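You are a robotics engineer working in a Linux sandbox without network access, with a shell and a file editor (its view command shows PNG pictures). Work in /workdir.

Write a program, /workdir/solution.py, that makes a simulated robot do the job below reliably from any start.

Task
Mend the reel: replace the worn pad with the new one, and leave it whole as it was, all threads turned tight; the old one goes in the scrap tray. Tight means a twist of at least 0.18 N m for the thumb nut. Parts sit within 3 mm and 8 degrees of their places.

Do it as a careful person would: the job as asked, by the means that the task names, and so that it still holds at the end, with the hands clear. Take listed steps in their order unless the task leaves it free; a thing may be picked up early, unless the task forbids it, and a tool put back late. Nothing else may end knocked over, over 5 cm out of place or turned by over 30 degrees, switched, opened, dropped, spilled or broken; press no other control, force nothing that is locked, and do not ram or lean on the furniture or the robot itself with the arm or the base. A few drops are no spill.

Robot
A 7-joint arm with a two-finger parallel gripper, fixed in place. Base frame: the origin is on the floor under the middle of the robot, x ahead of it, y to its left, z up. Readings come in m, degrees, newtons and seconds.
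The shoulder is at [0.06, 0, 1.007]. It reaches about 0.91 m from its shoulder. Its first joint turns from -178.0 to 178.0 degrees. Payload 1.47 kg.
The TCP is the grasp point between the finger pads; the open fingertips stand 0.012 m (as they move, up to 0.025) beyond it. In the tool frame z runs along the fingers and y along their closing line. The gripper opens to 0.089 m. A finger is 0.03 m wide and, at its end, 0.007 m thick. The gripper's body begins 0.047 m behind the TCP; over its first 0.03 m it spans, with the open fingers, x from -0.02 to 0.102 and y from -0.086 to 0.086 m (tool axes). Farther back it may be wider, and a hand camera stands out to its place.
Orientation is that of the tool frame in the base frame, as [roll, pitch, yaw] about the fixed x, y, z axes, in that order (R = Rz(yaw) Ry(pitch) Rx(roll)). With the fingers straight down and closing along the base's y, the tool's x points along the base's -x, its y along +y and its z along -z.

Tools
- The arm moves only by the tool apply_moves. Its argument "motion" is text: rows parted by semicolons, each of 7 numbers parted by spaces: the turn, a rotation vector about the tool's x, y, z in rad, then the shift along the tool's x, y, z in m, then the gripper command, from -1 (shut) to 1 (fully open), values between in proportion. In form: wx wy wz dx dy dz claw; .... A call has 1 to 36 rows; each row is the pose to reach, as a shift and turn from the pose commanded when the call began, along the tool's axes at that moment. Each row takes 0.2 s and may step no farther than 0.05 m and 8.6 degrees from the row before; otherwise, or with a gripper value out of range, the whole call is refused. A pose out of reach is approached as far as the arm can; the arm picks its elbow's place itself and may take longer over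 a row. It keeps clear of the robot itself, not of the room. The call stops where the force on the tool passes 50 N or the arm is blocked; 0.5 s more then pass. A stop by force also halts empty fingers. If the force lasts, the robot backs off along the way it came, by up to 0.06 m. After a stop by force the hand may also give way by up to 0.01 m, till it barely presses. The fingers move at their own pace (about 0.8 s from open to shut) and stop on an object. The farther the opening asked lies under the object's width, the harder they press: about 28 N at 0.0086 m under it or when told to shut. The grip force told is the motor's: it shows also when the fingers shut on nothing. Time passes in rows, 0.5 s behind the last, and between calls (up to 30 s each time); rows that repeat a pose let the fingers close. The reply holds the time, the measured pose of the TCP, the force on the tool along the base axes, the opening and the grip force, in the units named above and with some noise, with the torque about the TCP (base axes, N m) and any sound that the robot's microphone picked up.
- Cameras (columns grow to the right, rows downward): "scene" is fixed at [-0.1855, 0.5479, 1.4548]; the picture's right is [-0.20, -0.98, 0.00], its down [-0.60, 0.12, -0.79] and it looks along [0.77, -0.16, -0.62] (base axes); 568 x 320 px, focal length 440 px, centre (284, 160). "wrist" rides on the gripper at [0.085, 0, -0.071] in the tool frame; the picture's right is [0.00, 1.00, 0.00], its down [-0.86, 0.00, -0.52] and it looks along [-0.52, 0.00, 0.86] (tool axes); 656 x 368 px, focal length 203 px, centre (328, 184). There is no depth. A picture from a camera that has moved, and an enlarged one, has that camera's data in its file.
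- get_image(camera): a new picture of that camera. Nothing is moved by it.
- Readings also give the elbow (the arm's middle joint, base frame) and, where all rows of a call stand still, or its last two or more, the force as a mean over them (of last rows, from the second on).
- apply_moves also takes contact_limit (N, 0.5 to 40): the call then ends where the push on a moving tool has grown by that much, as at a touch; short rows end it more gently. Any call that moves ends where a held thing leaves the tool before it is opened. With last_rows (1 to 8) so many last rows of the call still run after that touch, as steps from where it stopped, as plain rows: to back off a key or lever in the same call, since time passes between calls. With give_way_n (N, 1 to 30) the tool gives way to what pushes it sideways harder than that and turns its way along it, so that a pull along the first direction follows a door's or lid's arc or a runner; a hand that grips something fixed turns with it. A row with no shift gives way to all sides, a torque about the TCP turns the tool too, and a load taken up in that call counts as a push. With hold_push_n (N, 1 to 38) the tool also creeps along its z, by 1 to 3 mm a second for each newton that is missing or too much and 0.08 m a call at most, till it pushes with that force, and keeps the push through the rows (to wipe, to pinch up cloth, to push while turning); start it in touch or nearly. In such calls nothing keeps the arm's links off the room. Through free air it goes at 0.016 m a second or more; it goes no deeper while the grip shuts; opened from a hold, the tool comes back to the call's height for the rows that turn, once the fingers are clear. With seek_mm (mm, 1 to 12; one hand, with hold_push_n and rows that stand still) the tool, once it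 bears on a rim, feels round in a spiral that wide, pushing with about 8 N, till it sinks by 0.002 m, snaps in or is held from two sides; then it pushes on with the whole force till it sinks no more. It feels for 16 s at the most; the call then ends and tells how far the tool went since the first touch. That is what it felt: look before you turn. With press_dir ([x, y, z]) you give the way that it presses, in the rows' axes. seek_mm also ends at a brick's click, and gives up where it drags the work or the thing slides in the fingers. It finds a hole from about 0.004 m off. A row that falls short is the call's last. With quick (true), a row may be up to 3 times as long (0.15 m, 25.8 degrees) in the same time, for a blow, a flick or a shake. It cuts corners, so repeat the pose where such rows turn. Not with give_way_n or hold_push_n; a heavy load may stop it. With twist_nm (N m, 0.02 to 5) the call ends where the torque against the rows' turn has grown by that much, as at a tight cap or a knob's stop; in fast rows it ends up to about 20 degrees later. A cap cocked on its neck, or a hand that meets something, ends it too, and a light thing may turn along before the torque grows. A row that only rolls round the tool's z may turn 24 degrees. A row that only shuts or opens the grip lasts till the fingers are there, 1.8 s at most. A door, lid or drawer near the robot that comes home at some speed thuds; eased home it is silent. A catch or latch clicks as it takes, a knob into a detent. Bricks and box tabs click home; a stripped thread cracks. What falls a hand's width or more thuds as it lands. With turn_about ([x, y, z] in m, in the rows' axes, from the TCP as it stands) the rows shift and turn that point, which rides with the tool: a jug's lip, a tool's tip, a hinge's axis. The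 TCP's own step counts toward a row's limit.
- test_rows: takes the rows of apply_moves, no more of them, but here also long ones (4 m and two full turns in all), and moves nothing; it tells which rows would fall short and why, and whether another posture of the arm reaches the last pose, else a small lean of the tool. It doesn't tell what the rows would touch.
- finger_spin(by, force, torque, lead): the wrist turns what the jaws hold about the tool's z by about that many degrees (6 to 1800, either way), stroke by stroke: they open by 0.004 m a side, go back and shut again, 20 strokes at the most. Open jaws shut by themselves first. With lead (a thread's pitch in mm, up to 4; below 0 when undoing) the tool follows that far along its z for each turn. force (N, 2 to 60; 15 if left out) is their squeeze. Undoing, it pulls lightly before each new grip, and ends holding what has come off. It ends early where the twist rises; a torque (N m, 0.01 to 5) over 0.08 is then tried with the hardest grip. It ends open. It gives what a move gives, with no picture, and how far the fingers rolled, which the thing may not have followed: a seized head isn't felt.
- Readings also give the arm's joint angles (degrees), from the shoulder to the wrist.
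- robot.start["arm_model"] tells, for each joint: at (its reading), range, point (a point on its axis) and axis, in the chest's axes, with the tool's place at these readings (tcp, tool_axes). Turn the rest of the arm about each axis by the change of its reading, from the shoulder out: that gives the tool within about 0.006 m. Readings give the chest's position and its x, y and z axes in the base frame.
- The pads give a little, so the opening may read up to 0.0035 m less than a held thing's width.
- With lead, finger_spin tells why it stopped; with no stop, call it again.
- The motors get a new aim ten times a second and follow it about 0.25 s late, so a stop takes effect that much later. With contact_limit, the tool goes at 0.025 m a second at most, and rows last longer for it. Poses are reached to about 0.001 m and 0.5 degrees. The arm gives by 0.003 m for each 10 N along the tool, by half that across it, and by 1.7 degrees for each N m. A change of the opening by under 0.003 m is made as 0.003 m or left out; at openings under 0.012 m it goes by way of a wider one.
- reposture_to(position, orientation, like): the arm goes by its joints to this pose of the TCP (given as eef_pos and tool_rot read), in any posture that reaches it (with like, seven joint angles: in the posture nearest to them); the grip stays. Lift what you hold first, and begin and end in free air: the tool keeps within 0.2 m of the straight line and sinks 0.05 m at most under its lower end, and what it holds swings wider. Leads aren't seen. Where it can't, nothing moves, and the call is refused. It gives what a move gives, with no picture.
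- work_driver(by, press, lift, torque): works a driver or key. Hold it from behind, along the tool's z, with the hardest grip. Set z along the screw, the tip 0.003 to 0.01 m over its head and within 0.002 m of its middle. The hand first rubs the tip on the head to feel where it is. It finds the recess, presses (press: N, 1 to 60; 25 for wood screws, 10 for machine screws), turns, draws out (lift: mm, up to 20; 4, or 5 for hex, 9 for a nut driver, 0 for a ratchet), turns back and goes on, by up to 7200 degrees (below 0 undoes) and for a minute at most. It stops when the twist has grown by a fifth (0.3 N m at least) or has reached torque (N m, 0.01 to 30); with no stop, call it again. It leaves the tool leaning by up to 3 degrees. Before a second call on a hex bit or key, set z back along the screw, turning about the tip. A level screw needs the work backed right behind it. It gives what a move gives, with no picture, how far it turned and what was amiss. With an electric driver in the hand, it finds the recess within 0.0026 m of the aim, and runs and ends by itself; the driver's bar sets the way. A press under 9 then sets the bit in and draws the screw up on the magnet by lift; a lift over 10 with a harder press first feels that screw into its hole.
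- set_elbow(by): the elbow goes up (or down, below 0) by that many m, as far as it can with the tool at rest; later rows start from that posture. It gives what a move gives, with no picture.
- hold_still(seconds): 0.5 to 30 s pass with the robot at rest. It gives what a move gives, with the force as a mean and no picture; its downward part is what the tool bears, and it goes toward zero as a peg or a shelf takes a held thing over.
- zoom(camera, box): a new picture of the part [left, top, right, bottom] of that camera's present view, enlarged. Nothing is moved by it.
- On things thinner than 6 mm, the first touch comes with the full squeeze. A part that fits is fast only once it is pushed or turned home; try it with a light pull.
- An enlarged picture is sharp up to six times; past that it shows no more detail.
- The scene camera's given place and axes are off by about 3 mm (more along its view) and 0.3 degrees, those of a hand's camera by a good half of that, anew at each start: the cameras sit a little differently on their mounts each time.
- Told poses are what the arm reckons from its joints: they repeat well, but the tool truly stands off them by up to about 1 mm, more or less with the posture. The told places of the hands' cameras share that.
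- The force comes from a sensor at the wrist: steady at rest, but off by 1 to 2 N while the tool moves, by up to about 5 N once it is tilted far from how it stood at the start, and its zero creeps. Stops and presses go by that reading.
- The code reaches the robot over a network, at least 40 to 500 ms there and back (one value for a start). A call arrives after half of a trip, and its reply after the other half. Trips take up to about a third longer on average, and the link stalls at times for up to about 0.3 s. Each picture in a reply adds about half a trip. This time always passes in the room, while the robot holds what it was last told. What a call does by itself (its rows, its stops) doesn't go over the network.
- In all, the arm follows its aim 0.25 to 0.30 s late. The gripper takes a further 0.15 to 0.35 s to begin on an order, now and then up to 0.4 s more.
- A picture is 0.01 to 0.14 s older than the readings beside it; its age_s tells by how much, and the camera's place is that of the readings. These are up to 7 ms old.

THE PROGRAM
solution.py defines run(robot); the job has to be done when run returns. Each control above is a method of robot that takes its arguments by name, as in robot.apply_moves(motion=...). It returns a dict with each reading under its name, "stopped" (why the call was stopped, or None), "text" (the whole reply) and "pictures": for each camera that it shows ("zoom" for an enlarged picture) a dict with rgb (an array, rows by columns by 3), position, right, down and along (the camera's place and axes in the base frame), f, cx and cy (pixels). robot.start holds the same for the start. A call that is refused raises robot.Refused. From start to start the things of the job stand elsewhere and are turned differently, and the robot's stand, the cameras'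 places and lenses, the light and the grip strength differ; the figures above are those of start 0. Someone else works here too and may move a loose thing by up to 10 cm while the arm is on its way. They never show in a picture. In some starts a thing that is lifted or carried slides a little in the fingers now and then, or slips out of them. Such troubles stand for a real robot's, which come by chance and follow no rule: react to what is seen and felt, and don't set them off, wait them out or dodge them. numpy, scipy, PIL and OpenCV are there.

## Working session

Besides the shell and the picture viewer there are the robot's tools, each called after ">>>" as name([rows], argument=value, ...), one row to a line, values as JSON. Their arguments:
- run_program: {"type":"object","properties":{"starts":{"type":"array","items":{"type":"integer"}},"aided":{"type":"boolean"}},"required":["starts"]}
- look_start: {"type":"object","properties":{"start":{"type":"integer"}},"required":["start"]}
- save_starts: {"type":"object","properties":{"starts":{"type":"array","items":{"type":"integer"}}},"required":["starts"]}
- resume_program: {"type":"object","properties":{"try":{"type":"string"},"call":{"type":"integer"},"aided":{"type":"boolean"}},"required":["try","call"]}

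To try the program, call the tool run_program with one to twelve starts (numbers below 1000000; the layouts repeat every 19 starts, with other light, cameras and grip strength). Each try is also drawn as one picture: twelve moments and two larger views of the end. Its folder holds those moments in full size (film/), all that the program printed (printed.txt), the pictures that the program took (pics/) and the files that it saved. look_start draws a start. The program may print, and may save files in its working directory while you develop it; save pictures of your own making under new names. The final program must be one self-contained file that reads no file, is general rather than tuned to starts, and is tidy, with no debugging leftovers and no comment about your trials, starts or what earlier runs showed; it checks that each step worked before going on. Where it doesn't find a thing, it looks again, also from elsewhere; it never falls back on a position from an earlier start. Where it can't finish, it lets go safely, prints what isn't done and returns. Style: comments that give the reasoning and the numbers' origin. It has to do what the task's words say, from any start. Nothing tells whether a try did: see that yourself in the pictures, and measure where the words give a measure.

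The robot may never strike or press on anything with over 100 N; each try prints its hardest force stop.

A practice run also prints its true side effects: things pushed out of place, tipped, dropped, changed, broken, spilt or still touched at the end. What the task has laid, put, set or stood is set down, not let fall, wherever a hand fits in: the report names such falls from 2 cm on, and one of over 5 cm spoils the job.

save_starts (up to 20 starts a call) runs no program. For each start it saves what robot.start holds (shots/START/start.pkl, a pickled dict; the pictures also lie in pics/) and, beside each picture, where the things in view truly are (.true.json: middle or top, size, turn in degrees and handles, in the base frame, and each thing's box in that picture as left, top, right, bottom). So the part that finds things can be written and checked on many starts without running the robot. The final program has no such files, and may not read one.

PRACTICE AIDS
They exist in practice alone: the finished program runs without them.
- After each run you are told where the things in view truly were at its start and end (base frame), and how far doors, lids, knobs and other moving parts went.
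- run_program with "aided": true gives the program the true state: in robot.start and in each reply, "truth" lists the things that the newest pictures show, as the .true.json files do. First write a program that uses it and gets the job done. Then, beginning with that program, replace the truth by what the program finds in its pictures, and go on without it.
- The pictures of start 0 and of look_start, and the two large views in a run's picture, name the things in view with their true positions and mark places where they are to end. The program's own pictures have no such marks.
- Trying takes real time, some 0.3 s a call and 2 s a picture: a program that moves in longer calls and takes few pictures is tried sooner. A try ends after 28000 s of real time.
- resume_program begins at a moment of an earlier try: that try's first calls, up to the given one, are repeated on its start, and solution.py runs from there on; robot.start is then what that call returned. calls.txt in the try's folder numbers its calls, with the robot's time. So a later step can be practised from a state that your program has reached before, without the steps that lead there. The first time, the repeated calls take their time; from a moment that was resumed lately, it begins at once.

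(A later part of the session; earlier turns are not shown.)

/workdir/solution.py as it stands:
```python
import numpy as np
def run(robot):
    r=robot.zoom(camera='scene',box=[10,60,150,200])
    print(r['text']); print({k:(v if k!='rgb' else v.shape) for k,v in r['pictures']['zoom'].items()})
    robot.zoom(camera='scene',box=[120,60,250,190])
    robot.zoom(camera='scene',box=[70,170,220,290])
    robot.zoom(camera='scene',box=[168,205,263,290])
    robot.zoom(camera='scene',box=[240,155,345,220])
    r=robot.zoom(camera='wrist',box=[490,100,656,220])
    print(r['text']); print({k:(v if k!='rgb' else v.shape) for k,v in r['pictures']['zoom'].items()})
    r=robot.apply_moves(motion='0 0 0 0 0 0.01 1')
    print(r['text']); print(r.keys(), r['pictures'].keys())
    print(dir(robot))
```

View /workdir/m1.png

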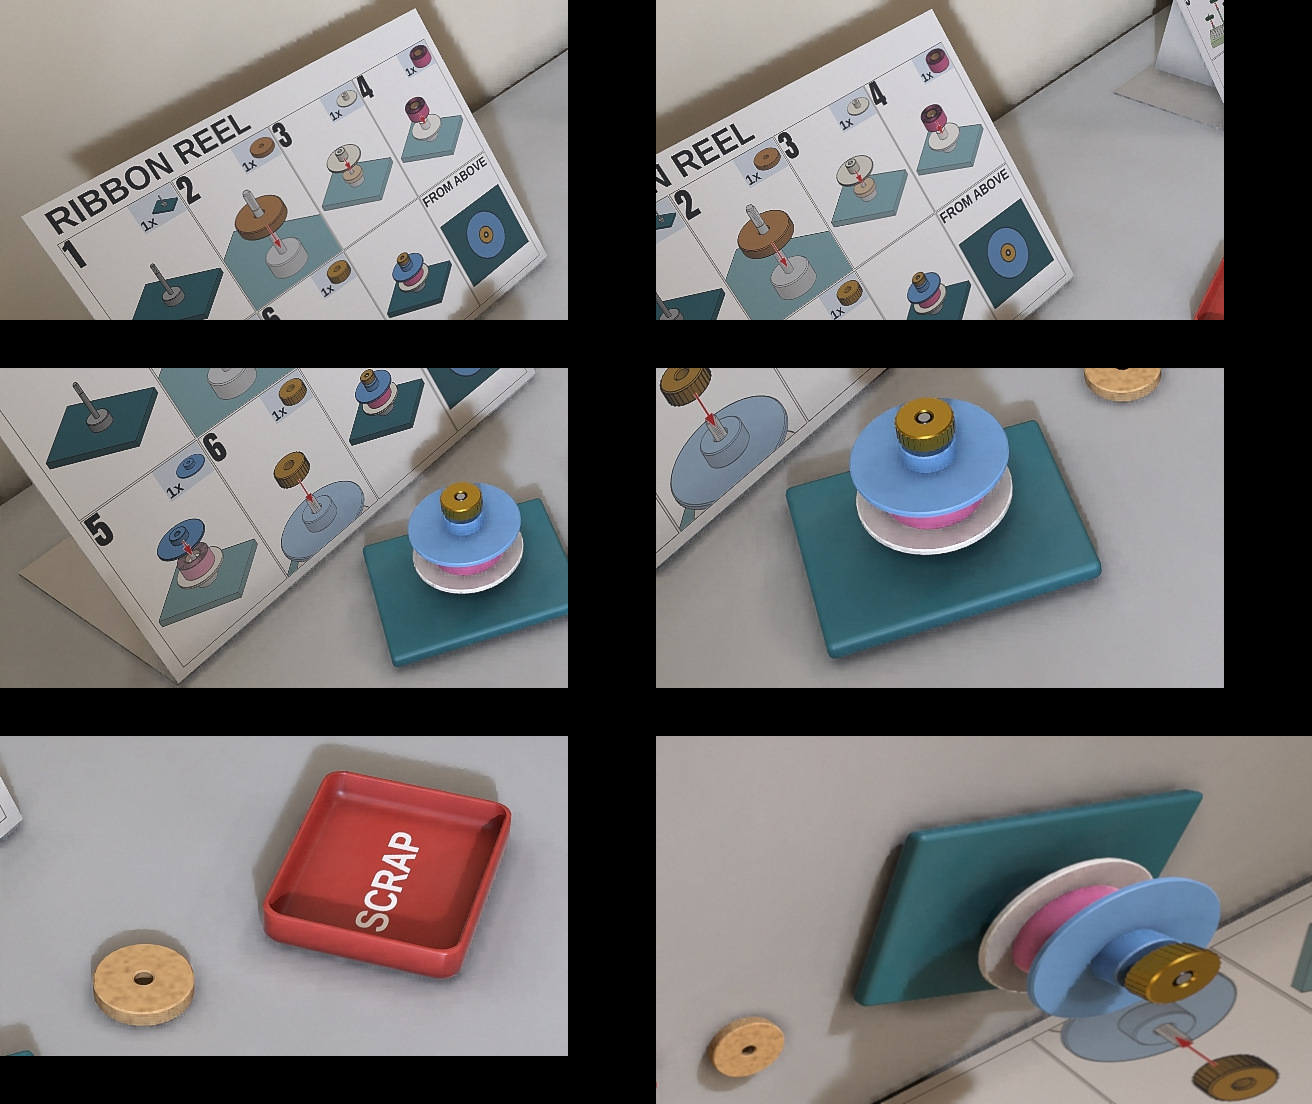

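```bash
mkdir -p /workdir/dev; cd /workdir; cat > dev/xlib.py <<'EOF'
import numpy as np, pickle
from scipy.spatial.transform import Rotation as Rot
def rot_of(r): return Rot.from_euler('xyz', r['tool_rot'], degrees=True).as_matrix()
def down(yaw):
    "tool pointing down, tool x at heading yaw (deg)"
    return Rot.from_euler('xyz',[180,0,yaw],degrees=True).as_matrix()
def claw_of(gap): return float(np.clip(gap/0.089*2-1,-1,1))
class X:
    def __init__(s,robot):
        s.r=robot; s.last=robot.start; s.claw=1.0; s.n=0; s.truth={}; s.note(robot.start); s.log=[]
    def note(s,r):
        for t in r.get('truth',[]) or []:
            if 'centre' in t: s.truth[t['name']]=t
    def call(s,name,quiet=False,**kw):
        r=getattr(s.r,name)(**kw); s.n+=1; s.note(r)
        if 'eef_pos' in r: s.last=r
        if name not in('zoom','get_image') and not quiet:
            extra=[l for l in r['text'].split('\n') if not l.startswith(('time_s','eef_pos','tool_rot','contact_force','ft_torque','finger_gap','gripper_force','joint angles','elbow','chest','joints allow'))]
            print(s.n,name,{k:v for k,v in kw.items() if k!='motion'},'t',r.get('time_s'),r.get('eef_pos'),r.get('tool_rot'),'F',r.get('contact_force'),'T',r.get('ft_torque'),'gap',r.get('finger_gap'),r.get('gripper_force'),'stop:',r['stopped'],extra)
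        return r
    @property
    def p(s): return np.array(s.last['eef_pos'])
    @property
    def R(s): return rot_of(s.last)
    def rows(s,rows,**kw):
        return s.call('apply_moves',motion='; '.join(' '.join('%.5f'%v for v in r) for r in rows),**kw)
    def go(s,p=None,R=None,gap=None,step=0.03,**kw):
        p=s.p if p is None else np.array(p,float); R=s.R if R is None else R
        if gap is not None: s.claw=claw_of(gap)
        d=s.R.T@(p-s.p); w=Rot.from_matrix(s.R.T@R).as_rotvec()
        n=int(max(1,np.ceil(np.linalg.norm(d)/step),np.ceil(np.degrees(np.linalg.norm(w))/8)))
        n=min(n,36)
        return s.rows([[*(w*i/n),*(d*i/n),s.claw] for i in range(1,n+1)],**kw)
    def fine(s,p,R,n=3):
        for i in range(n):
            s.go(p,R)
            if np.linalg.norm(s.p-p)<0.00025: break
    def grip(s,gap):
        s.claw=claw_of(gap); return s.rows([[0,0,0,0,0,0,s.claw]])
    def img(s,cam='wrist'):
        r=s.call('get_image',camera=cam); p=r['pictures'][cam]; return p
    def zoom(s,cam,P,half):
        c=s.r.start['pictures']['scene'] if cam=='scene' else s.wcam()
        d=np.array(P)-c['position']; z=d@c['along']
        u=c['cx']+c['f']*(d@c['right'])/z; v=c['cy']+c['f']*(d@c['down'])/z
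        h=c['f']*half/z; W,H=2*c['cx'],2*c['cy']; w=h*W/H
        w=min(w,W/2);h=min(h,H/2)
        u=np.clip(u,w,W-w); v=np.clip(v,h,H-h)
        r=s.call('zoom',camera=cam,box=[int(u-w),int(v-h),int(u+w),int(v+h)]); print(s.n,'zoom',cam)
        return r['pictures']['zoom']
    def wcam(s):
        R=s.R
        return dict(position=s.p+R@[0.085,0,-0.071],right=R@[0,1,0],down=R@[-0.8566,0,-0.516],along=R@[-0.516,0,0.8566],f=203.1,cx=328,cy=184)
    def T(s,name): return np.array(s.truth[name]['centre'])
    def show(s):
        for k,t in s.truth.items():
            if any(w in k for w in('reel','pad','roll','nut','tray')): print('   ',k,t['centre'],t['size'],t['yaw'],t['tilt'],t['foot_top_z'])
EOF
cat > dev/mk.sh <<'EOF'
#!/bin/bash
cat /workdir/dev/xlib.py "$1" > /workdir/solution.py
EOF
chmod +x dev/mk.sh
cat > dev/mont.py <<'EOF'
import sys,glob
from PIL import Image, ImageDraw
# usage: mont.py out cols scale files...
out,cols,scale=sys.argv[1],int(sys.argv[2]),float(sys.argv[3]); fs=sys.argv[4:]
w,h=int(656*scale),int(368*scale)
W=Image.new('RGB',(w*cols,h*((len(fs)+cols-1)//cols)))
for i,f in enumerate(fs):
    m=Image.open(f).convert('RGB'); k=min(w/m.width,h/m.height); m=m.resize((int(m.width*k),int(m.height*k)),Image.LANCZOS)
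    ImageDraw.Draw(m).text((2,2),'/'.join(f.split('/')[-3:]).replace('/pics',''),fill=(255,255,0))
    W.paste(m,((i%cols)*w,(i//cols)*h))
W.save(out)
EOF
cat > dev/e1.py <<'EOF'
def run(robot):
    x=X(robot)
    c=x.T('thumb nut'); R=down(-135)
    x.go([c[0],c[1],1.0],R); x.img()
    x.fine([c[0],c[1],0.90],R); x.img(); x.zoom('wrist',[c[0],c[1],0.82],0.05)
    x.zoom('scene',[c[0],c[1],0.88],0.09)
    x.grip(0.04); x.zoom('scene',[c[0],c[1],0.88],0.09); x.img()
    x.grip(0.0); x.zoom('scene',[c[0],c[1],0.88],0.09); x.img()
    # touch the nut's top with shut fingers
    x.go([c[0],c[1],0.87],R)
    x.go([c[0],c[1],0.84],R,step=0.002,contact_limit=3)
    x.go([c[0],c[1],0.88],R)
    x.grip(0.045)
    x.fine([c[0],c[1],0.849],R)
    x.zoom('scene',[c[0],c[1],0.85],0.06); x.zoom('wrist',[c[0],c[1],0.83],0.04)
    x.grip(0.028)
    x.zoom('scene',[c[0],c[1],0.85],0.06); x.zoom('wrist',[c[0],c[1],0.83],0.04)
    x.show()
EOF
dev/mk.sh dev/e1.py
```

```text
(no output)
```

>>> run_program(starts=[0], aided=true)

```text
start 0: the program ran to its end; ended at 27 s after 26 calls; force stops 0; side effects: reel nut is still touched; picture: runs/003_start0/film.png
truly, at the start (base frame, m): reel base middle [0.443, 0.56, 0.789], turned -80.0 degrees; new pad middle [0.553, 0.438, 0.744], turned 175.0 degrees; white reel flange middle [0.443, 0.56, 0.79], turned -80.0 degrees; satin ribbon roll middle [0.443, 0.56, 0.795], turned -80.0 degrees; blue reel flange middle [0.443, 0.56, 0.816], turned -80.0 degrees; thumb nut middle [0.443, 0.56, 0.831], turned -80.0 degrees; scrap tray top [0.602, 0.305, 0.744], turned -30.0 degrees; flower center middle [0.633, 0.039, 0.748], turned -135.0 degrees; scrap tray middle [0.602, 0.305, 0.75], turned -30.0 degrees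; leaf pair middle [0.689, 0.089, 0.744], turned -70.0 degrees
truly, at the end (base frame, m): reel base middle [0.443, 0.56, 0.789], turned -80.0 degrees; new pad middle [0.553, 0.438, 0.744], turned 175.0 degrees; white reel flange middle [0.443, 0.56, 0.79], turned -80.0 degrees; satin ribbon roll middle [0.443, 0.56, 0.795], turned -80.0 degrees; blue reel flange middle [0.443, 0.56, 0.816], turned -80.0 degrees; thumb nut middle [0.443, 0.56, 0.831], turned -80.0 degrees; scrap tray top [0.602, 0.305, 0.744], turned -30.0 degrees; leaflet middle [0.607, 0.695, 0.873], turned -45.0 degrees; scrap tray middle [0.602, 0.305, 0.75], turned -30.0 degrees; mast block middle [0.191, 0.785, 0.76], turned -45.0 degrees
oves {} t 11.9 [0.442, 0.5601, 0.9004] [179.8, 0.4, -134.6] F [0.0, 0.1, -0.2] T [-0.01, 0.0, -0.01] gap 0.04 0.1 stop: None ['mean force: [-0.13, -0.07, -0.2]']
10 zoom scene
12 apply_moves {} t 14.1 [0.4419, 0.5601, 0.9004] [179.8, 0.4, -134.6] F [-0.1, -0.2, -0.2] T [0.03, -0.02, -0.01] gap 0.0 22.2 stop: None ['mean force: [-0.12, -0.05, -0.18]']
13 zoom scene
15 apply_moves {} t 15.9 [0.4432, 0.5597, 0.8698] [179.7, -0.3, -135.1] F [0.6, 0.2, 0.1] T [-0.03, 0.09, -0.01] gap 0.0 22.8 stop: None []
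16 apply_moves {'contact_limit': 3} t 17.7 [0.4433, 0.56, 0.863] [179.7, -0.3, -135.1] F [-0.1, -0.4, 0.8] T [0.04, 0.02, 0.0] gap 0.0 22.0 stop: stopped in row 5: the force on the tool changed by as much as was asked; the commanded pose now lies on the row's line, as far along as the tool got ["stopped in row 5: the force on the tool changed by as much as was asked; the commanded pose now lies on the row's line, as far along as the tool got"]
17 apply_moves {} t 18.7 [0.4428, 0.5596, 0.8798] [-179.9, 0.0, -135.1] F [-0.3, -0.5, -0.1] T [0.07, -0.04, -0.01] gap 0.0 22.6 stop: None []
18 apply_moves {} t 20.7 [0.443, 0.5603, 0.88] [-179.9, 0.0, -135.1] F [-0.1, -0.3, -0.2] T [0.04, -0.01, -0.01] gap 0.045 0.0 stop: None ['mean force: [-0.03, -0.2, -0.2]']
19 apply_moves {} t 21.9 [0.4435, 0.5598, 0.8493] [-179.9, 0.0, -135.1] F [0.1, -0.2, 0.6] T [0.03, 0.01, -0.01] gap 0.045 0.0 stop: None []
20 apply_moves {} t 22.8 [0.4422, 0.5602, 0.8482] [-179.9, 0.0, -134.6] F [0.1, -0.1, -0.1] T [0.03, 0.01, -0.01] gap 0.045 0.0 stop: None []
21 apply_moves {} t 23.8 [0.4435, 0.5598, 0.8494] [-179.9, 0.0, -135.1] F [0.1, -0.2, 0.0] T [0.03, 0.02, -0.01] gap 0.045 0.1 stop: None []
22 zoom scene
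23 zoom wrist
24 apply_moves {} t 26.2 [0.4431, 0.5602, 0.8494] [-179.9, 0.0, -135.1] F [0.0, -0.2, 0.1] T [0.05, 0.02, -0.01] gap 0.0295 18.5 stop: None ['mean force: [-0.06, -0.07, -0.07]']
25 zoom scene
26 zoom wrist
    reel base [0.443, 0.56, 0.789] [0.15, 0.12, 0.098] -80.0 0 [0.74, 0.838]
    new pad [0.553, 0.438, 0.744] [0.048, 0.048, 0.009] 175.0 0 [0.74, 0.749]
    white reel flange [0.443, 0.56, 0.79] [0.084, 0.084, 0.022] -80.0 0 [0.779, 0.801]
    satin ribbon roll [0.443, 0.56, 0.795] [0.056, 0.056, 0.025] -80.0 0 [0.783, 0.808]
    blue reel flange [0.443, 0.56, 0.816] [0.084, 0.084, 0.016] -80.0 0 [0.808, 0.824]
    thumb nut [0.443, 0.56, 0.831] [0.03, 0.03, 0.015] -80.0 0 [0.824, 0.839]
    scrap tray [0.602, 0.305, 0.75] [0.12, 0.1, 0.02] -30.0 0 [0.74, 0.76]
```

```bash
cd /workdir; head -12 runs/003_start0/printed.txt | cut -c1-220; python3 dev/mont.py m1.png 3 1 $(ls runs/003_start0/pics/*.png | tail -n +3)
```

```text
1 apply_moves {} t 4.6 [0.4433, 0.5597, 1.0013] [-179.9, 0.1, -135.1] F [-0.1, -0.1, -0.3] T [0.02, -0.02, -0.01] gap 0.0887 0.0 stop: None []
3 apply_moves {} t 7.2 [0.4433, 0.56, 0.8995] [-179.9, -0.1, -135.1] F [-0.1, -0.1, 0.1] T [0.02, -0.02, 0.0] gap 0.0887 0.1 stop: None []
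4 apply_moves {} t 8.2 [0.4433, 0.56, 0.8994] [-179.9, -0.1, -135.1] F [-0.3, 0.1, 0.1] T [-0.01, -0.04, 0.0] gap 0.0887 0.0 stop: None []
5 apply_moves {} t 9.2 [0.4418, 0.5602, 0.9005] [179.8, 0.3, -134.6] F [-0.3, 0.0, -0.2] T [0.01, -0.04, -0.01] gap 0.0887 0.0 stop: None []
7 zoom wrist
8 zoom scene
9 apply_moves {} t 11.9 [0.442, 0.5601, 0.9004] [179.8, 0.4, -134.6] F [0.0, 0.1, -0.2] T [-0.01, 0.0, -0.01] gap 0.04 0.1 stop: None ['mean force: [-0.13, -0.07, -0.2]']
10 zoom scene
12 apply_moves {} t 14.1 [0.4419, 0.5601, 0.9004] [179.8, 0.4, -134.6] F [-0.1, -0.2, -0.2] T [0.03, -0.02, -0.01] gap 0.0 22.2 stop: None ['mean force: [-0.12, -0.05, -0.18]']
13 zoom scene
15 apply_moves {} t 15.9 [0.4432, 0.5597, 0.8698] [179.7, -0.3, -135.1] F [0.6, 0.2, 0.1] T [-0.03, 0.09, -0.01] gap 0.0 22.8 stop: None []
16 apply_moves {'contact_limit': 3} t 17.7 [0.4433, 0.56, 0.863] [179.7, -0.3, -135.1] F [-0.1, -0.4, 0.8] T [0.04, 0.02, 0.0] gap 0.0 22.0 stop: stopped in row 5: the force on the tool changed by as much as was asked; t
```

View /workdir/m1.png

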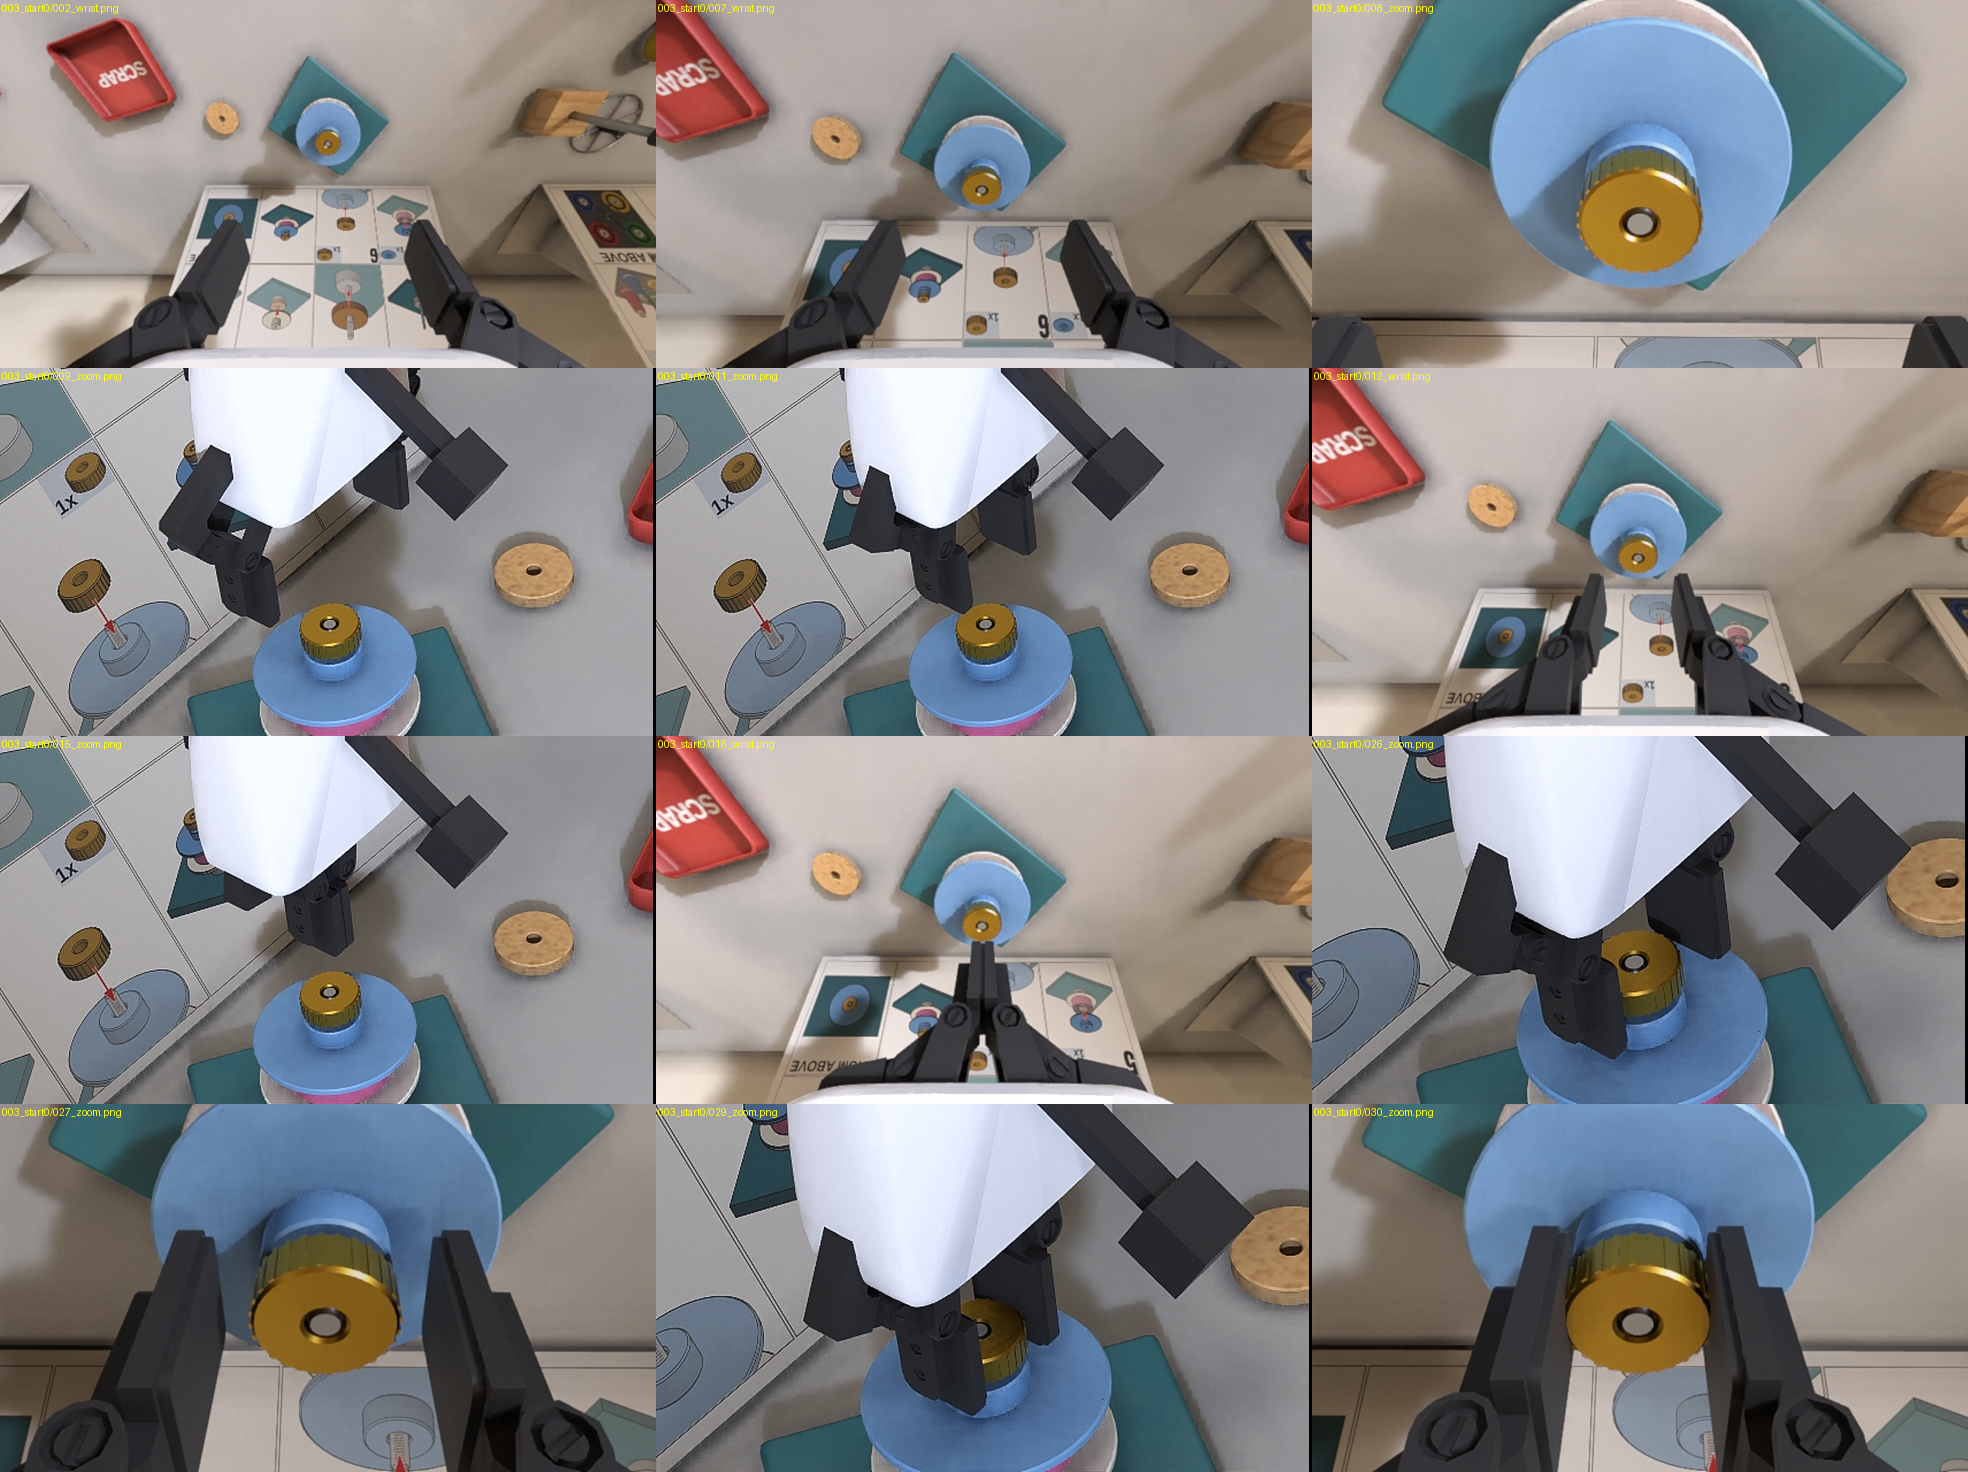

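```bash
cd /workdir; cat > dev/e2.py <<'EOF'
def run(robot):
    x=X(robot)
    c=x.T('thumb nut'); R=down(-135)
    x.go([c[0],c[1],1.0],R)
    x.go([c[0],c[1],0.90],R)
    p0=x.p.copy(); R0=x.R
    def rep(tag,cum):
        print('##',tag,np.round(cum*1000,2),np.round(R0.T@(x.p-p0)*1000,2),np.round(np.degrees(Rot.from_matrix(R0.T@x.R).as_rotvec()),2),x.last['joint angles'])
    cum=np.zeros(3)
    for ax in range(3):
        for s in [1]*8+[-1]*12+[1]*4:
            d=np.zeros(3); d[ax]=s*0.0003; cum+=d
            x.call('apply_moves',quiet=True,motion='0 0 0 %f %f %f 1'%tuple(d)); rep(ax,cum)
    for i in range(3):
        x.call('hold_still',quiet=True,seconds=1); rep('h',cum)
    for ax in range(3):
        for s in [1,-1,-1,1]:
            d=np.zeros(3); d[ax]=s*0.01; cum+=d
            x.call('apply_moves',quiet=True,motion='0 0 0 %f %f %f 1'%tuple(d)); rep(ax,cum)
            x.call('hold_still',quiet=True,seconds=1); rep('h',cum)
EOF
dev/mk.sh dev/e2.py
```

```text
(no output)
```

>>> run_program(starts=[0])

```text
start 0: the program crashed; ended at 0 s after 0 calls; force stops 0; side effects: none; picture: runs/004_start0/film.png
truly, at the start (base frame, m): reel base middle [0.443, 0.56, 0.789], turned -80.0 degrees; new pad middle [0.553, 0.438, 0.744], turned 175.0 degrees; white reel flange middle [0.443, 0.56, 0.79], turned -80.0 degrees; satin ribbon roll middle [0.443, 0.56, 0.795], turned -80.0 degrees; blue reel flange middle [0.443, 0.56, 0.816], turned -80.0 degrees; thumb nut middle [0.443, 0.56, 0.831], turned -80.0 degrees; scrap tray top [0.602, 0.305, 0.744], turned -30.0 degrees; flower center middle [0.633, 0.039, 0.748], turned -135.0 degrees; scrap tray middle [0.602, 0.305, 0.75], turned -30.0 degrees; leaf pair middle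 [0.689, 0.089, 0.744], turned -70.0 degrees
truly, at the end (base frame, m): reel base middle [0.443, 0.56, 0.789], turned -80.0 degrees; new pad middle [0.553, 0.438, 0.744], turned 175.0 degrees; white reel flange middle [0.443, 0.56, 0.79], turned -80.0 degrees; satin ribbon roll middle [0.443, 0.56, 0.795], turned -80.0 degrees; blue reel flange middle [0.443, 0.56, 0.816], turned -80.0 degrees; thumb nut middle [0.443, 0.56, 0.831], turned -80.0 degrees; scrap tray top [0.602, 0.305, 0.744], turned -30.0 degrees; flower center middle [0.633, 0.039, 0.748], turned -135.0 degrees; scrap tray middle [0.602, 0.305, 0.75], turned -30.0 degrees; leaf pair middle [0.689, 0.089, 0.744], turned -70.0 degrees
Traceback (most recent call last):
  File "solution.py", line 60, in run
    c=x.T('thumb nut'); R=down(-135)
  File "solution.py", line 54, in T
    def T(s,name): return np.array(s.truth[name]['centre'])
                                   ~~~~~~~^^^^^^
KeyError: 'thumb nut'
```

```bash
cd /workdir; cat runs/004_start0/printed.txt | cut -c1-200
```

```text
Traceback (most recent call last):
  File "solution.py", line 60, in run
    c=x.T('thumb nut'); R=down(-135)
  File "solution.py", line 54, in T
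    def T(s,name): return np.array(s.truth[name]['centre'])
                                   ~~~~~~~^^^^^^
KeyError: 'thumb nut'
```

>>> run_program(starts=[0], aided=true)

```text
start 0: the program ran to its end; ended at 114 s after 101 calls; force stops 0; side effects: none; picture: runs/005_start0/film.png
truly, at the start (base frame, m): reel base middle [0.443, 0.56, 0.789], turned -80.0 degrees; new pad middle [0.553, 0.438, 0.744], turned 175.0 degrees; white reel flange middle [0.443, 0.56, 0.79], turned -80.0 degrees; satin ribbon roll middle [0.443, 0.56, 0.795], turned -80.0 degrees; blue reel flange middle [0.443, 0.56, 0.816], turned -80.0 degrees; thumb nut middle [0.443, 0.56, 0.831], turned -80.0 degrees; scrap tray top [0.602, 0.305, 0.744], turned -30.0 degrees; flower center middle [0.633, 0.039, 0.748], turned -135.0 degrees; scrap tray middle [0.602, 0.305, 0.75], turned -30.0 degrees; leaf pair middle [0.689, 0.089, 0.744], turned -70.0 degrees
truly, at the end (base frame, m): reel base middle [0.443, 0.56, 0.789], turned -80.0 degrees; new pad middle [0.553, 0.438, 0.744], turned 175.0 degrees; white reel flange middle [0.443, 0.56, 0.79], turned -80.0 degrees; satin ribbon roll middle [0.443, 0.56, 0.795], turned -80.0 degrees; blue reel flange middle [0.443, 0.56, 0.816], turned -80.0 degrees; thumb nut middle [0.443, 0.56, 0.831], turned -80.0 degrees; scrap tray top [0.602, 0.305, 0.744], turned -30.0 degrees; leaflet middle [0.607, 0.695, 0.873], turned -45.0 degrees; scrap tray middle [0.602, 0.305, 0.75], turned -30.0 degrees; mast block middle [0.191, 0.785, 0.76], turned -45.0 degrees
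, 57.6, 12.9, 75.1, -175.0]
## h [0. 0. 0.] [-0.28  0.28 -0.1 ] [ 0. -0.  0.] [64.5, 49.0, -16.7, 57.6, 12.9, 75.1, -175.0]
## 0 [10.  0.  0.] [10.18  0.   -0.9 ] [ 0. -0.  0.] [65.6, 45.8, -16.9, 63.0, 12.5, 72.9, -175.1]
## h [10.  0.  0.] [10.11  0.07 -0.7 ] [ 0. -0.  0.] [65.6, 45.9, -16.8, 62.9, 12.5, 72.9, -175.1]
## 0 [0. 0. 0.] [-0.21  0.07 -0.2 ] [ 0. -0.  0.] [64.3, 49.0, -16.4, 57.5, 12.7, 75.1, -174.9]
## h [0. 0. 0.] [0.07 0.07 0.  ] [ 0. -0.  0.] [64.4, 48.9, -16.4, 57.7, 12.7, 75.0, -175.0]
## 0 [-10.   0.   0.] [-10.18   0.85  -1.1 ] [ 0. -0.  0.] [63.1, 52.5, -15.9, 51.0, 12.8, 77.9, -174.6]
## h [-10.   0.   0.] [-10.11   0.64  -0.8 ] [ 0. -0.  0.] [63.1, 52.5, -15.9, 51.2, 12.8, 77.8, -174.6]
## 0 [0. 0. 0.] [-0.35  0.21 -0.5 ] [ 0. -0.  0.] [64.2, 48.9, -16.1, 57.6, 12.5, 75.0, -174.9]
## h [0. 0. 0.] [-0.35  0.21 -0.2 ] [ 0. -0.  0.] [64.2, 48.9, -16.1, 57.6, 12.5, 75.0, -174.8]
## 1 [ 0. 10.  0.] [ 0.07 10.11 -0.4 ] [0.1 0.  0. ] [64.8, 49.5, -15.8, 56.4, 12.3, 75.5, -173.8]
## h [ 0. 10.  0.] [ 0.07  9.97 -0.5 ] [ 0. -0.  0.] [64.7, 49.5, -15.8, 56.4, 12.3, 75.5, -173.9]
## 1 [0. 0. 0.] [-0.57  0.42 -0.4 ] [ 0.  -0.  -0.1] [64.0, 49.0, -15.8, 57.4, 12.3, 75.1, -174.8]
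## h [0. 0. 0.] [-0.57  0.42 -0.5 ] [0. 0. 0.] [64.0, 49.0, -15.8, 57.4, 12.2, 75.1, -174.7]
## 1 [  0. -10.   0.] [ 0.35 -9.26 -0.  ] [ 0.   0.1 -0.1] [63.4, 48.2, -15.8, 58.8, 12.2, 74.5, -175.6]
## h [  0. -10.   0.] [ 0.21 -9.4  -0.1 ] [ 0. -0.  0.] [63.4, 48.2, -15.8, 58.7, 12.1, 74.5, -175.6]
## 1 [0. 0. 0.] [-0.57  0.14 -0.5 ] [0.1 0.  0. ] [63.9, 48.9, -15.6, 57.5, 12.0, 75.0, -174.6]
## h [0. 0. 0.] [-0.42  0.28 -0.4 ] [ 0. -0.  0.] [63.9, 48.9, -15.5, 57.5, 12.0, 75.0, -174.6]
## 2 [ 0.  0. 10.] [-0.57  0.28  9.5 ] [ 0.  -0.  -0.1] [63.9, 49.2, -15.3, 58.6, 12.0, 73.6, -174.7]
## h [ 0.  0. 10.] [-0.49  0.07  9.6 ] [ 0. -0.  0.] [63.9, 49.1, -15.3, 58.7, 12.0, 73.6, -174.7]
## 2 [0. 0. 0.] [-0.21  0.35  0.2 ] [ 0. -0.  0.] [63.7, 48.8, -15.2, 57.6, 11.7, 74.9, -174.5]
## h [0. 0. 0.] [-0.28  0.28  0.  ] [ 0. -0.  0.] [63.7, 48.8, -15.2, 57.6, 11.7, 74.9, -174.5]
## 2 [  0.   0. -10.] [  0.07   0.49 -10.2 ] [ 0. -0.  0.] [63.5, 48.5, -15.0, 56.4, 11.5, 76.4, -174.4]
## h [  0.   0. -10.] [ -0.07   0.49 -10.2 ] [ 0. -0.  0.] [63.5, 48.6, -15.0, 56.4, 11.5, 76.4, -174.4]
## 2 [0. 0. 0.] [-0.21  0.35 -0.8 ] [ 0.  -0.  -0.1] [63.5, 48.7, -14.8, 57.6, 11.5, 75.0, -174.4]
## h [0. 0. 0.] [-0.07  0.21 -0.7 ] [ 0. -0.  0.] [63.6, 48.7, -14.8, 57.6, 11.5, 75.0, -174.4]
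```

```bash
cd /workdir; cat runs/005_start0/printed.txt | cut -c1-200
```

```text
1 apply_moves {} t 4.6 [0.4428, 0.5594, 1.0011] [180.0, -0.1, -135.0] F [-0.4, -0.2, -0.3] T [0.05, -0.05, -0.01] gap 0.0887 0.0 stop: None []
2 apply_moves {} t 7.0 [0.4438, 0.5602, 0.8989] [180.0, 0.0, -135.0] F [-0.3, -0.2, 0.1] T [0.03, -0.03, -0.01] gap 0.0887 0.1 stop: None []
## 0 [0.3 0.  0. ] [-0.07  0.07 -0.2 ] [0. 0. 0.] [64.7, 49.0, -17.1, 57.6, 13.2, 75.1, -175.2]
## 0 [0.6 0.  0. ] [-0.07  0.07 -0.1 ] [0. 0. 0.] [64.7, 49.0, -17.1, 57.6, 13.2, 75.1, -175.2]
## 0 [0.9 0.  0. ] [-0.07  0.07 -0.1 ] [0. 0. 0.] [64.7, 49.0, -17.1, 57.6, 13.2, 75.1, -175.2]
## 0 [1.2 0.  0. ] [1.27 0.42 0.  ] [0.1 0.  0. ] [64.9, 48.6, -17.1, 58.3, 13.2, 74.8, -175.2]
## 0 [1.5 0.  0. ] [ 1.13  0.42 -0.1 ] [0. 0. 0.] [64.9, 48.6, -17.1, 58.3, 13.2, 74.8, -175.2]
## 0 [1.8 0.  0. ] [ 1.13  0.42 -0.1 ] [0. 0. 0.] [64.9, 48.6, -17.1, 58.3, 13.2, 74.8, -175.2]
## 0 [2.1 0.  0. ] [ 1.13  0.42 -0.1 ] [0. 0. 0.] [64.9, 48.6, -17.1, 58.3, 13.2, 74.8, -175.2]
## 0 [2.4 0.  0. ] [ 2.05 -0.21 -0.1 ] [0. 0. 0.] [64.9, 48.3, -17.1, 58.9, 13.1, 74.6, -175.2]
## 0 [2.1 0.  0. ] [ 1.98 -0.28 -0.1 ] [0. 0. 0.] [64.9, 48.3, -17.1, 58.8, 13.1, 74.6, -175.2]
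## 0 [1.8 0.  0. ] [1.2  0.21 0.  ] [0. 0. 0.] [64.9, 48.6, -17.0, 58.3, 13.1, 74.8, -175.2]
## 0 [1.5 0.  0. ] [1.2  0.21 0.  ] [0. 0. 0.] [64.9, 48.6, -17.0, 58.4, 13.1, 74.8, -175.2]
## 0 [1.2 0.  0. ] [1.2  0.21 0.  ] [0. 0. 0.] [64.9, 48.6, -17.0, 58.3, 13.1, 74.8, -175.2]
## 0 [0.9 0.  0. ] [1.27 0.28 0.  ] [0. 0. 0.] [64.9, 48.6, -17.0, 58.3, 13.1, 74.8, -175.2]
## 0 [0.6 0.  0. ] [-0.14  0.14 -0.3 ] [0. 0. 0.] [64.7, 49.0, -17.0, 57.6, 13.2, 75.1, -175.2]
## 0 [0.3 0.  0. ] [-0.    0.14 -0.2 ] [0. 0. 0.] [64.7, 49.0, -17.0, 57.6, 13.2, 75.1, -175.2]
## 0 [0. 0. 0.] [-0.07  0.21 -0.2 ] [0. 0. 0.] [64.7, 49.0, -17.0, 57.6, 13.2, 75.1, -175.2]
## 0 [-0.3  0.   0. ] [-0.07  0.21 -0.2 ] [0. 0. 0.] [64.7, 49.0, -17.0, 57.6, 13.2, 75.1, -175.2]
## 0 [-0.6  0.   0. ] [-0.99  0.71  0.1 ] [0. 0. 0.] [64.6, 49.3, -16.9, 57.1, 13.2, 75.3, -175.1]
## 0 [-0.9  0.   0. ] [-0.92  0.78  0.  ] [0. 0. 0.] [64.6, 49.3, -16.9, 57.1, 13.2, 75.3, -175.1]
## 0 [-1.2  0.   0. ] [-1.63 -0.49 -0.  ] [0. 0. 0.] [64.4, 49.4, -16.9, 56.8, 13.2, 75.4, -175.1]
## 0 [-0.9  0.   0. ] [-1.63 -0.35 -0.  ] [0. 0. 0.] [64.5, 49.4, -16.9, 56.8, 13.2, 75.4, -175.1]
## 0 [-0.6  0.   0. ] [-0.78  0.78 -0.2 ] [0. 0. 0.] [64.6, 49.3, -16.9, 57.1, 13.1, 75.3, -175.1]
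## 0 [-0.3  0.   0. ] [-0.78  0.64 -0.2 ] [0. 0. 0.] [64.6, 49.3, -16.9, 57.1, 13.1, 75.3, -175.1]
## 0 [0. 0. 0.] [-0.21  0.21 -0.3 ] [-0.   0.  -0.1] [64.6, 49.0, -16.9, 57.6, 13.1, 75.1, -175.1]
## 1 [0.  0.3 0. ] [-0.14  0.14 -0.3 ] [0. 0. 0.] [64.6, 49.0, -16.9, 57.6, 13.1, 75.1, -175.1]
## 1 [0.  0.6 0. ] [-0.14  0.14 -0.3 ] [0. 0. 0.] [64.6, 49.0, -16.9, 57.6, 13.1, 75.1, -175.1]
## 1 [0.  0.9 0. ] [-0.64  1.63 -0.2 ] [0. 0. 0.] [64.7, 49.2, -16.9, 57.3, 13.1, 75.2, -175.0]
## 1 [0.  1.2 0. ] [-0.57  1.41 -0.2 ] [0. 0. 0.] [64.7, 49.2, -16.9, 57.3, 13.1, 75.2, -175.0]
## 1 [0.  1.5 0. ] [-0.57  1.41 -0.2 ] [0. 0. 0.] [64.7, 49.2, -16.9, 57.3, 13.1, 75.2, -175.0]
## 1 [0.  1.8 0. ] [-0.64  1.48 -0.2 ] [0. 0. 0.] [64.7, 49.2, -16.9, 57.3, 13.1, 75.2, -175.0]
## 1 [0.  2.1 0. ] [ 0.   2.4 -0.1] [-0.   0.  -0.1] [64.8, 49.0, -16.8, 57.5, 13.0, 75.1, -174.9]
## 1 [0.  2.4 0. ] [ 0.    2.26 -0.1 ] [0. 0. 0.] [64.8, 49.0, -16.8, 57.5, 13.1, 75.1, -174.9]
## 1 [0.  2.1 0. ] [-0.07  2.19 -0.1 ] [0. 0. 0.] [64.8, 49.0, -16.8, 57.5, 13.1, 75.1, -174.9]
## 1 [0.  1.8 0. ] [-0.07  2.19 -0.1 ] [0. 0. 0.] [64.8, 49.0, -16.8, 57.5, 13.1, 75.1, -174.9]
## 1 [0.  1.5 0. ] [-0.35  1.34 -0.1 ] [0. 0. 0.] [64.6, 49.2, -16.8, 57.3, 13.1, 75.2, -175.0]
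## 1 [0.  1.2 0. ] [-0.35  1.48 -0.1 ] [0. 0. 0.] [64.7, 49.2, -16.8, 57.3, 13.1, 75.2, -175.0]
## 1 [0.  0.9 0. ] [-0.35  1.48 -0.1 ] [0. 0. 0.] [64.7, 49.2, -16.8, 57.3, 13.1, 75.2, -175.0]
## 1 [0.  0.6 0. ] [-0.35  1.48 -0.1 ] [0. 0. 0.] [64.7, 49.2, -16.8, 57.3, 13.1, 75.2, -175.0]
## 1 [0.  0.3 0. ] [-0.21 -0.07 -0.  ] [0. 0. 0.] [64.6, 49.0, -16.8, 57.6, 13.0, 75.1, -175.1]
## 1 [0. 0. 0.] [-0.21  0.07  0.  ] [0. 0. 0.] [64.6, 49.0, -16.8, 57.6, 13.0, 75.1, -175.1]
## 1 [ 0.  -0.3  0. ] [-0.21  0.07  0.  ] [0. 0. 0.] [64.6, 49.0, -16.8, 57.6, 13.0, 75.1, -175.1]
## 1 [ 0.  -0.6  0. ] [-0.21  0.07  0.  ] [0. 0. 0.] [64.6, 49.0, -16.8, 57.6, 13.0, 75.1, -175.1]
## 1 [ 0.  -0.9  0. ] [-0.78 -0.92 -0.  ] [0. 0. 0.] [64.5, 49.1, -16.8, 57.4, 13.0, 75.2, -175.2]
## 1 [ 0.  -1.2  0. ] [-0.78 -0.92 -0.  ] [0. 0. 0.] [64.5, 49.1, -16.8, 57.4, 13.0, 75.2, -175.2]
## 1 [ 0.  -0.9  0. ] [-0.78 -0.92 -0.  ] [0. 0. 0.] [64.5, 49.1, -16.8, 57.4, 13.0, 75.2, -175.2]
## 1 [ 0.  -0.6  0. ] [-0.78 -0.92 -0.  ] [0. 0. 0.] [64.5, 49.1, -16.8, 57.4, 13.0, 75.1, -175.2]
## 1 [ 0.  -0.3  0. ] [-0.07  0.49 -0.3 ] [-0.   0.  -0.1] [64.6, 49.0, -16.8, 57.6, 13.0, 75.1, -175.1]
## 1 [0. 0. 0.] [-0.14  0.28 -0.3 ] [ 0. -0.  0.] [64.6, 49.0, -16.8, 57.6, 13.0, 75.1, -175.1]
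## 2 [0.  0.  0.3] [-0.14  0.28 -0.3 ] [ 0. -0.  0.] [64.6, 49.0, -16.8, 57.6, 13.0, 75.1, -175.1]
## 2 [0.  0.  0.6] [-0.14  0.28 -0.3 ] [ 0. -0.  0.] [64.6, 49.0, -16.8, 57.6, 13.0, 75.1, -175.1]
## 2 [0.  0.  0.9] [-0.07  0.21  0.9 ] [ 0. -0.  0.] [64.6, 49.0, -16.8, 57.7, 13.0, 74.9, -175.1]
## 2 [0.  0.  1.2] [-0.14  0.14  0.9 ] [ 0. -0.  0.] [64.6, 49.0, -16.8, 57.7, 13.0, 74.9, -175.1]
## 2 [0.  0.  1.5] [-0.14  0.14  0.9 ] [ 0. -0.  0.] [64.6, 49.0, -16.8, 57.7, 13.0, 74.9, -175.1]
## 2 [0.  0.  1.8] [-0.14  0.14  0.9 ] [ 0. -0.  0.] [64.6, 49.0, -16.8, 57.7, 13.0, 74.9, -175.1]
## 2 [0.  0.  2.1] [-0.14  0.14  2.  ] [ 0. -0.  0.] [64.6, 49.0, -16.7, 57.9, 13.0, 74.8, -175.1]
## 2 [0.  0.  2.4] [-0.21  0.07  1.9 ] [ 0. -0.  0.] [64.6, 49.0, -16.7, 57.8, 13.0, 74.8, -175.1]
## 2 [0.  0.  2.1] [-0.21  0.07  1.9 ] [ 0. -0.  0.] [64.6, 49.0, -16.7, 57.8, 13.0, 74.8, -175.1]
## 2 [0.  0.  1.8] [-0.21  0.07  1.9 ] [ 0. -0.  0.] [64.6, 49.0, -16.7, 57.8, 13.0, 74.8, -175.1]
## 2 [0.  0.  1.5] [-0.21 -0.07  0.8 ] [ 0. -0.  0.] [64.6, 49.0, -16.7, 57.7, 13.0, 74.9, -175.1]
## 2 [0.  0.  1.2] [-0.21 -0.07  0.9 ] [ 0. -0.  0.] [64.6, 49.0, -16.7, 57.7, 13.0, 74.9, -175.1]
## 2 [0.  0.  0.9] [-0.21 -0.07  0.9 ] [ 0. -0.  0.] [64.6, 49.0, -16.7, 57.7, 13.0, 74.9, -175.1]
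## 2 [0.  0.  0.6] [-0.28 -0.    0.9 ] [ 0. -0.  0.] [64.6, 49.0, -16.7, 57.7, 13.0, 74.9, -175.1]
## 2 [0.  0.  0.3] [-0.14  0.14 -0.1 ] [ 0. -0.  0.] [64.5, 49.0, -16.7, 57.6, 12.9, 75.1, -175.1]
## 2 [0. 0. 0.] [-0.14  0.14  0.  ] [ 0. -0.  0.] [64.5, 49.0, -16.7, 57.6, 12.9, 75.1, -175.1]
## 2 [ 0.   0.  -0.3] [-0.14  0.14  0.  ] [ 0. -0.  0.] [64.5, 49.0, -16.7, 57.6, 12.9, 75.1, -175.1]
## 2 [ 0.   0.  -0.6] [-0.28 -0.   -1.1 ] [ 0. -0.  0.] [64.5, 49.0, -16.7, 57.5, 12.9, 75.2, -175.0]
## 2 [ 0.   0.  -0.9] [-0.28 -0.   -1.1 ] [ 0. -0.  0.] [64.5, 49.0, -16.7, 57.5, 12.9, 75.2, -175.0]
## 2 [ 0.   0.  -1.2] [-0.28 -0.   -1.1 ] [ 0. -0.  0.] [64.5, 49.0, -16.7, 57.5, 12.9, 75.2, -175.0]
## 2 [ 0.   0.  -0.9] [-0.28 -0.   -1.1 ] [ 0. -0.  0.] [64.5, 49.0, -16.7, 57.5, 12.9, 75.2, -175.0]
## 2 [ 0.   0.  -0.6] [-0.28 -0.   -1.1 ] [ 0. -0.  0.] [64.5, 49.0, -16.7, 57.5, 12.9, 75.2, -175.0]
## 2 [ 0.   0.  -0.3] [-0.28 -0.   -1.1 ] [ 0. -0.  0.] [64.5, 49.0, -16.7, 57.5, 12.9, 75.2, -175.0]
## 2 [0. 0. 0.] [-0.28  0.42 -0.1 ] [ 0. -0.  0.] [64.5, 49.0, -16.7, 57.6, 12.9, 75.1, -175.0]
## h [0. 0. 0.] [-0.28  0.28 -0.1 ] [ 0. -0.  0.] [64.5, 49.0, -16.7, 57.6, 12.9, 75.1, -175.0]
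## h [0. 0. 0.] [-0.28  0.28 -0.1 ] [ 0. -0.  0.] [64.5, 49.0, -16.7, 57.6, 12.9, 75.1, -175.0]
## h [0. 0. 0.] [-0.28  0.28 -0.1 ] [ 0. -0.  0.] [64.5, 49.0, -16.7, 57.6, 12.9, 75.1, -175.0]
## 0 [10.  0.  0.] [10.18  0.   -0.9 ] [ 0. -0.  0.] [65.6, 45.8, -16.9, 63.0, 12.5, 72.9, -175.1]
## h [10.  0.  0.] [10.11  0.07 -0.7 ] [ 0. -0.  0.] [65.6, 45.9, -16.8, 62.9, 12.5, 72.9, -175.1]
## 0 [0. 0. 0.] [-0.21  0.07 -0.2 ] [ 0. -0.  0.] [64.3, 49.0, -16.4, 57.5, 12.7, 75.1, -174.9]
## h [0. 0. 0.] [0.07 0.07 0.  ] [ 0. -0.  0.] [64.4, 48.9, -16.4, 57.7, 12.7, 75.0, -175.0]
## 0 [-10.   0.   0.] [-10.18   0.85  -1.1 ] [ 0. -0.  0.] [63.1, 52.5, -15.9, 51.0, 12.8, 77.9, -174.6]
## h [-10.   0.   0.] [-10.11   0.64  -0.8 ] [ 0. -0.  0.] [63.1, 52.5, -15.9, 51.2, 12.8, 77.8, -174.6]
## 0 [0. 0. 0.] [-0.35  0.21 -0.5 ] [ 0. -0.  0.] [64.2, 48.9, -16.1, 57.6, 12.5, 75.0, -174.9]
## h [0. 0. 0.] [-0.35  0.21 -0.2 ] [ 0. -0.  0.] [64.2, 48.9, -16.1, 57.6, 12.5, 75.0, -174.8]
## 1 [ 0. 10.  0.] [ 0.07 10.11 -0.4 ] [0.1 0.  0. ] [64.8, 49.5, -15.8, 56.4, 12.3, 75.5, -173.8]
## h [ 0. 10.  0.] [ 0.07  9.97 -0.5 ] [ 0. -0.  0.] [64.7, 49.5, -15.8, 56.4, 12.3, 75.5, -173.9]
## 1 [0. 0. 0.] [-0.57  0.42 -0.4 ] [ 0.  -0.  -0.1] [64.0, 49.0, -15.8, 57.4, 12.3, 75.1, -174.8]
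## h [0. 0. 0.] [-0.57  0.42 -0.5 ] [0. 0. 0.] [64.0, 49.0, -15.8, 57.4, 12.2, 75.1, -174.7]
## 1 [  0. -10.   0.] [ 0.35 -9.26 -0.  ] [ 0.   0.1 -0.1] [63.4, 48.2, -15.8, 58.8, 12.2, 74.5, -175.6]
## h [  0. -10.   0.] [ 0.21 -9.4  -0.1 ] [ 0. -0.  0.] [63.4, 48.2, -15.8, 58.7, 12.1, 74.5, -175.6]
## 1 [0. 0. 0.] [-0.57  0.14 -0.5 ] [0.1 0.  0. ] [63.9, 48.9, -15.6, 57.5, 12.0, 75.0, -174.6]
## h [0. 0. 0.] [-0.42  0.28 -0.4 ] [ 0. -0.  0.] [63.9, 48.9, -15.5, 57.5, 12.0, 75.0, -174.6]
## 2 [ 0.  0. 10.] [-0.57  0.28  9.5 ] [ 0.  -0.  -0.1] [63.9, 49.2, -15.3, 58.6, 12.0, 73.6, -174.7]
## h [ 0.  0. 10.] [-0.49  0.07  9.6 ] [ 0. -0.  0.] [63.9, 49.1, -15.3, 58.7, 12.0, 73.6, -174.7]
## 2 [0. 0. 0.] [-0.21  0.35  0.2 ] [ 0. -0.  0.] [63.7, 48.8, -15.2, 57.6, 11.7, 74.9, -174.5]
## h [0. 0. 0.] [-0.28  0.28  0.  ] [ 0. -0.  0.] [63.7, 48.8, -15.2, 57.6, 11.7, 74.9, -174.5]
## 2 [  0.   0. -10.] [  0.07   0.49 -10.2 ] [ 0. -0.  0.] [63.5, 48.5, -15.0, 56.4, 11.5, 76.4, -174.4]
## h [  0.   0. -10.] [ -0.07   0.49 -10.2 ] [ 0. -0.  0.] [63.5, 48.6, -15.0, 56.4, 11.5, 76.4, -174.4]
## 2 [0. 0. 0.] [-0.21  0.35 -0.8 ] [ 0.  -0.  -0.1] [63.5, 48.7, -14.8, 57.6, 11.5, 75.0, -174.4]
## h [0. 0. 0.] [-0.07  0.21 -0.7 ] [ 0. -0.  0.] [63.6, 48.7, -14.8, 57.6, 11.5, 75.0, -174.4]
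```

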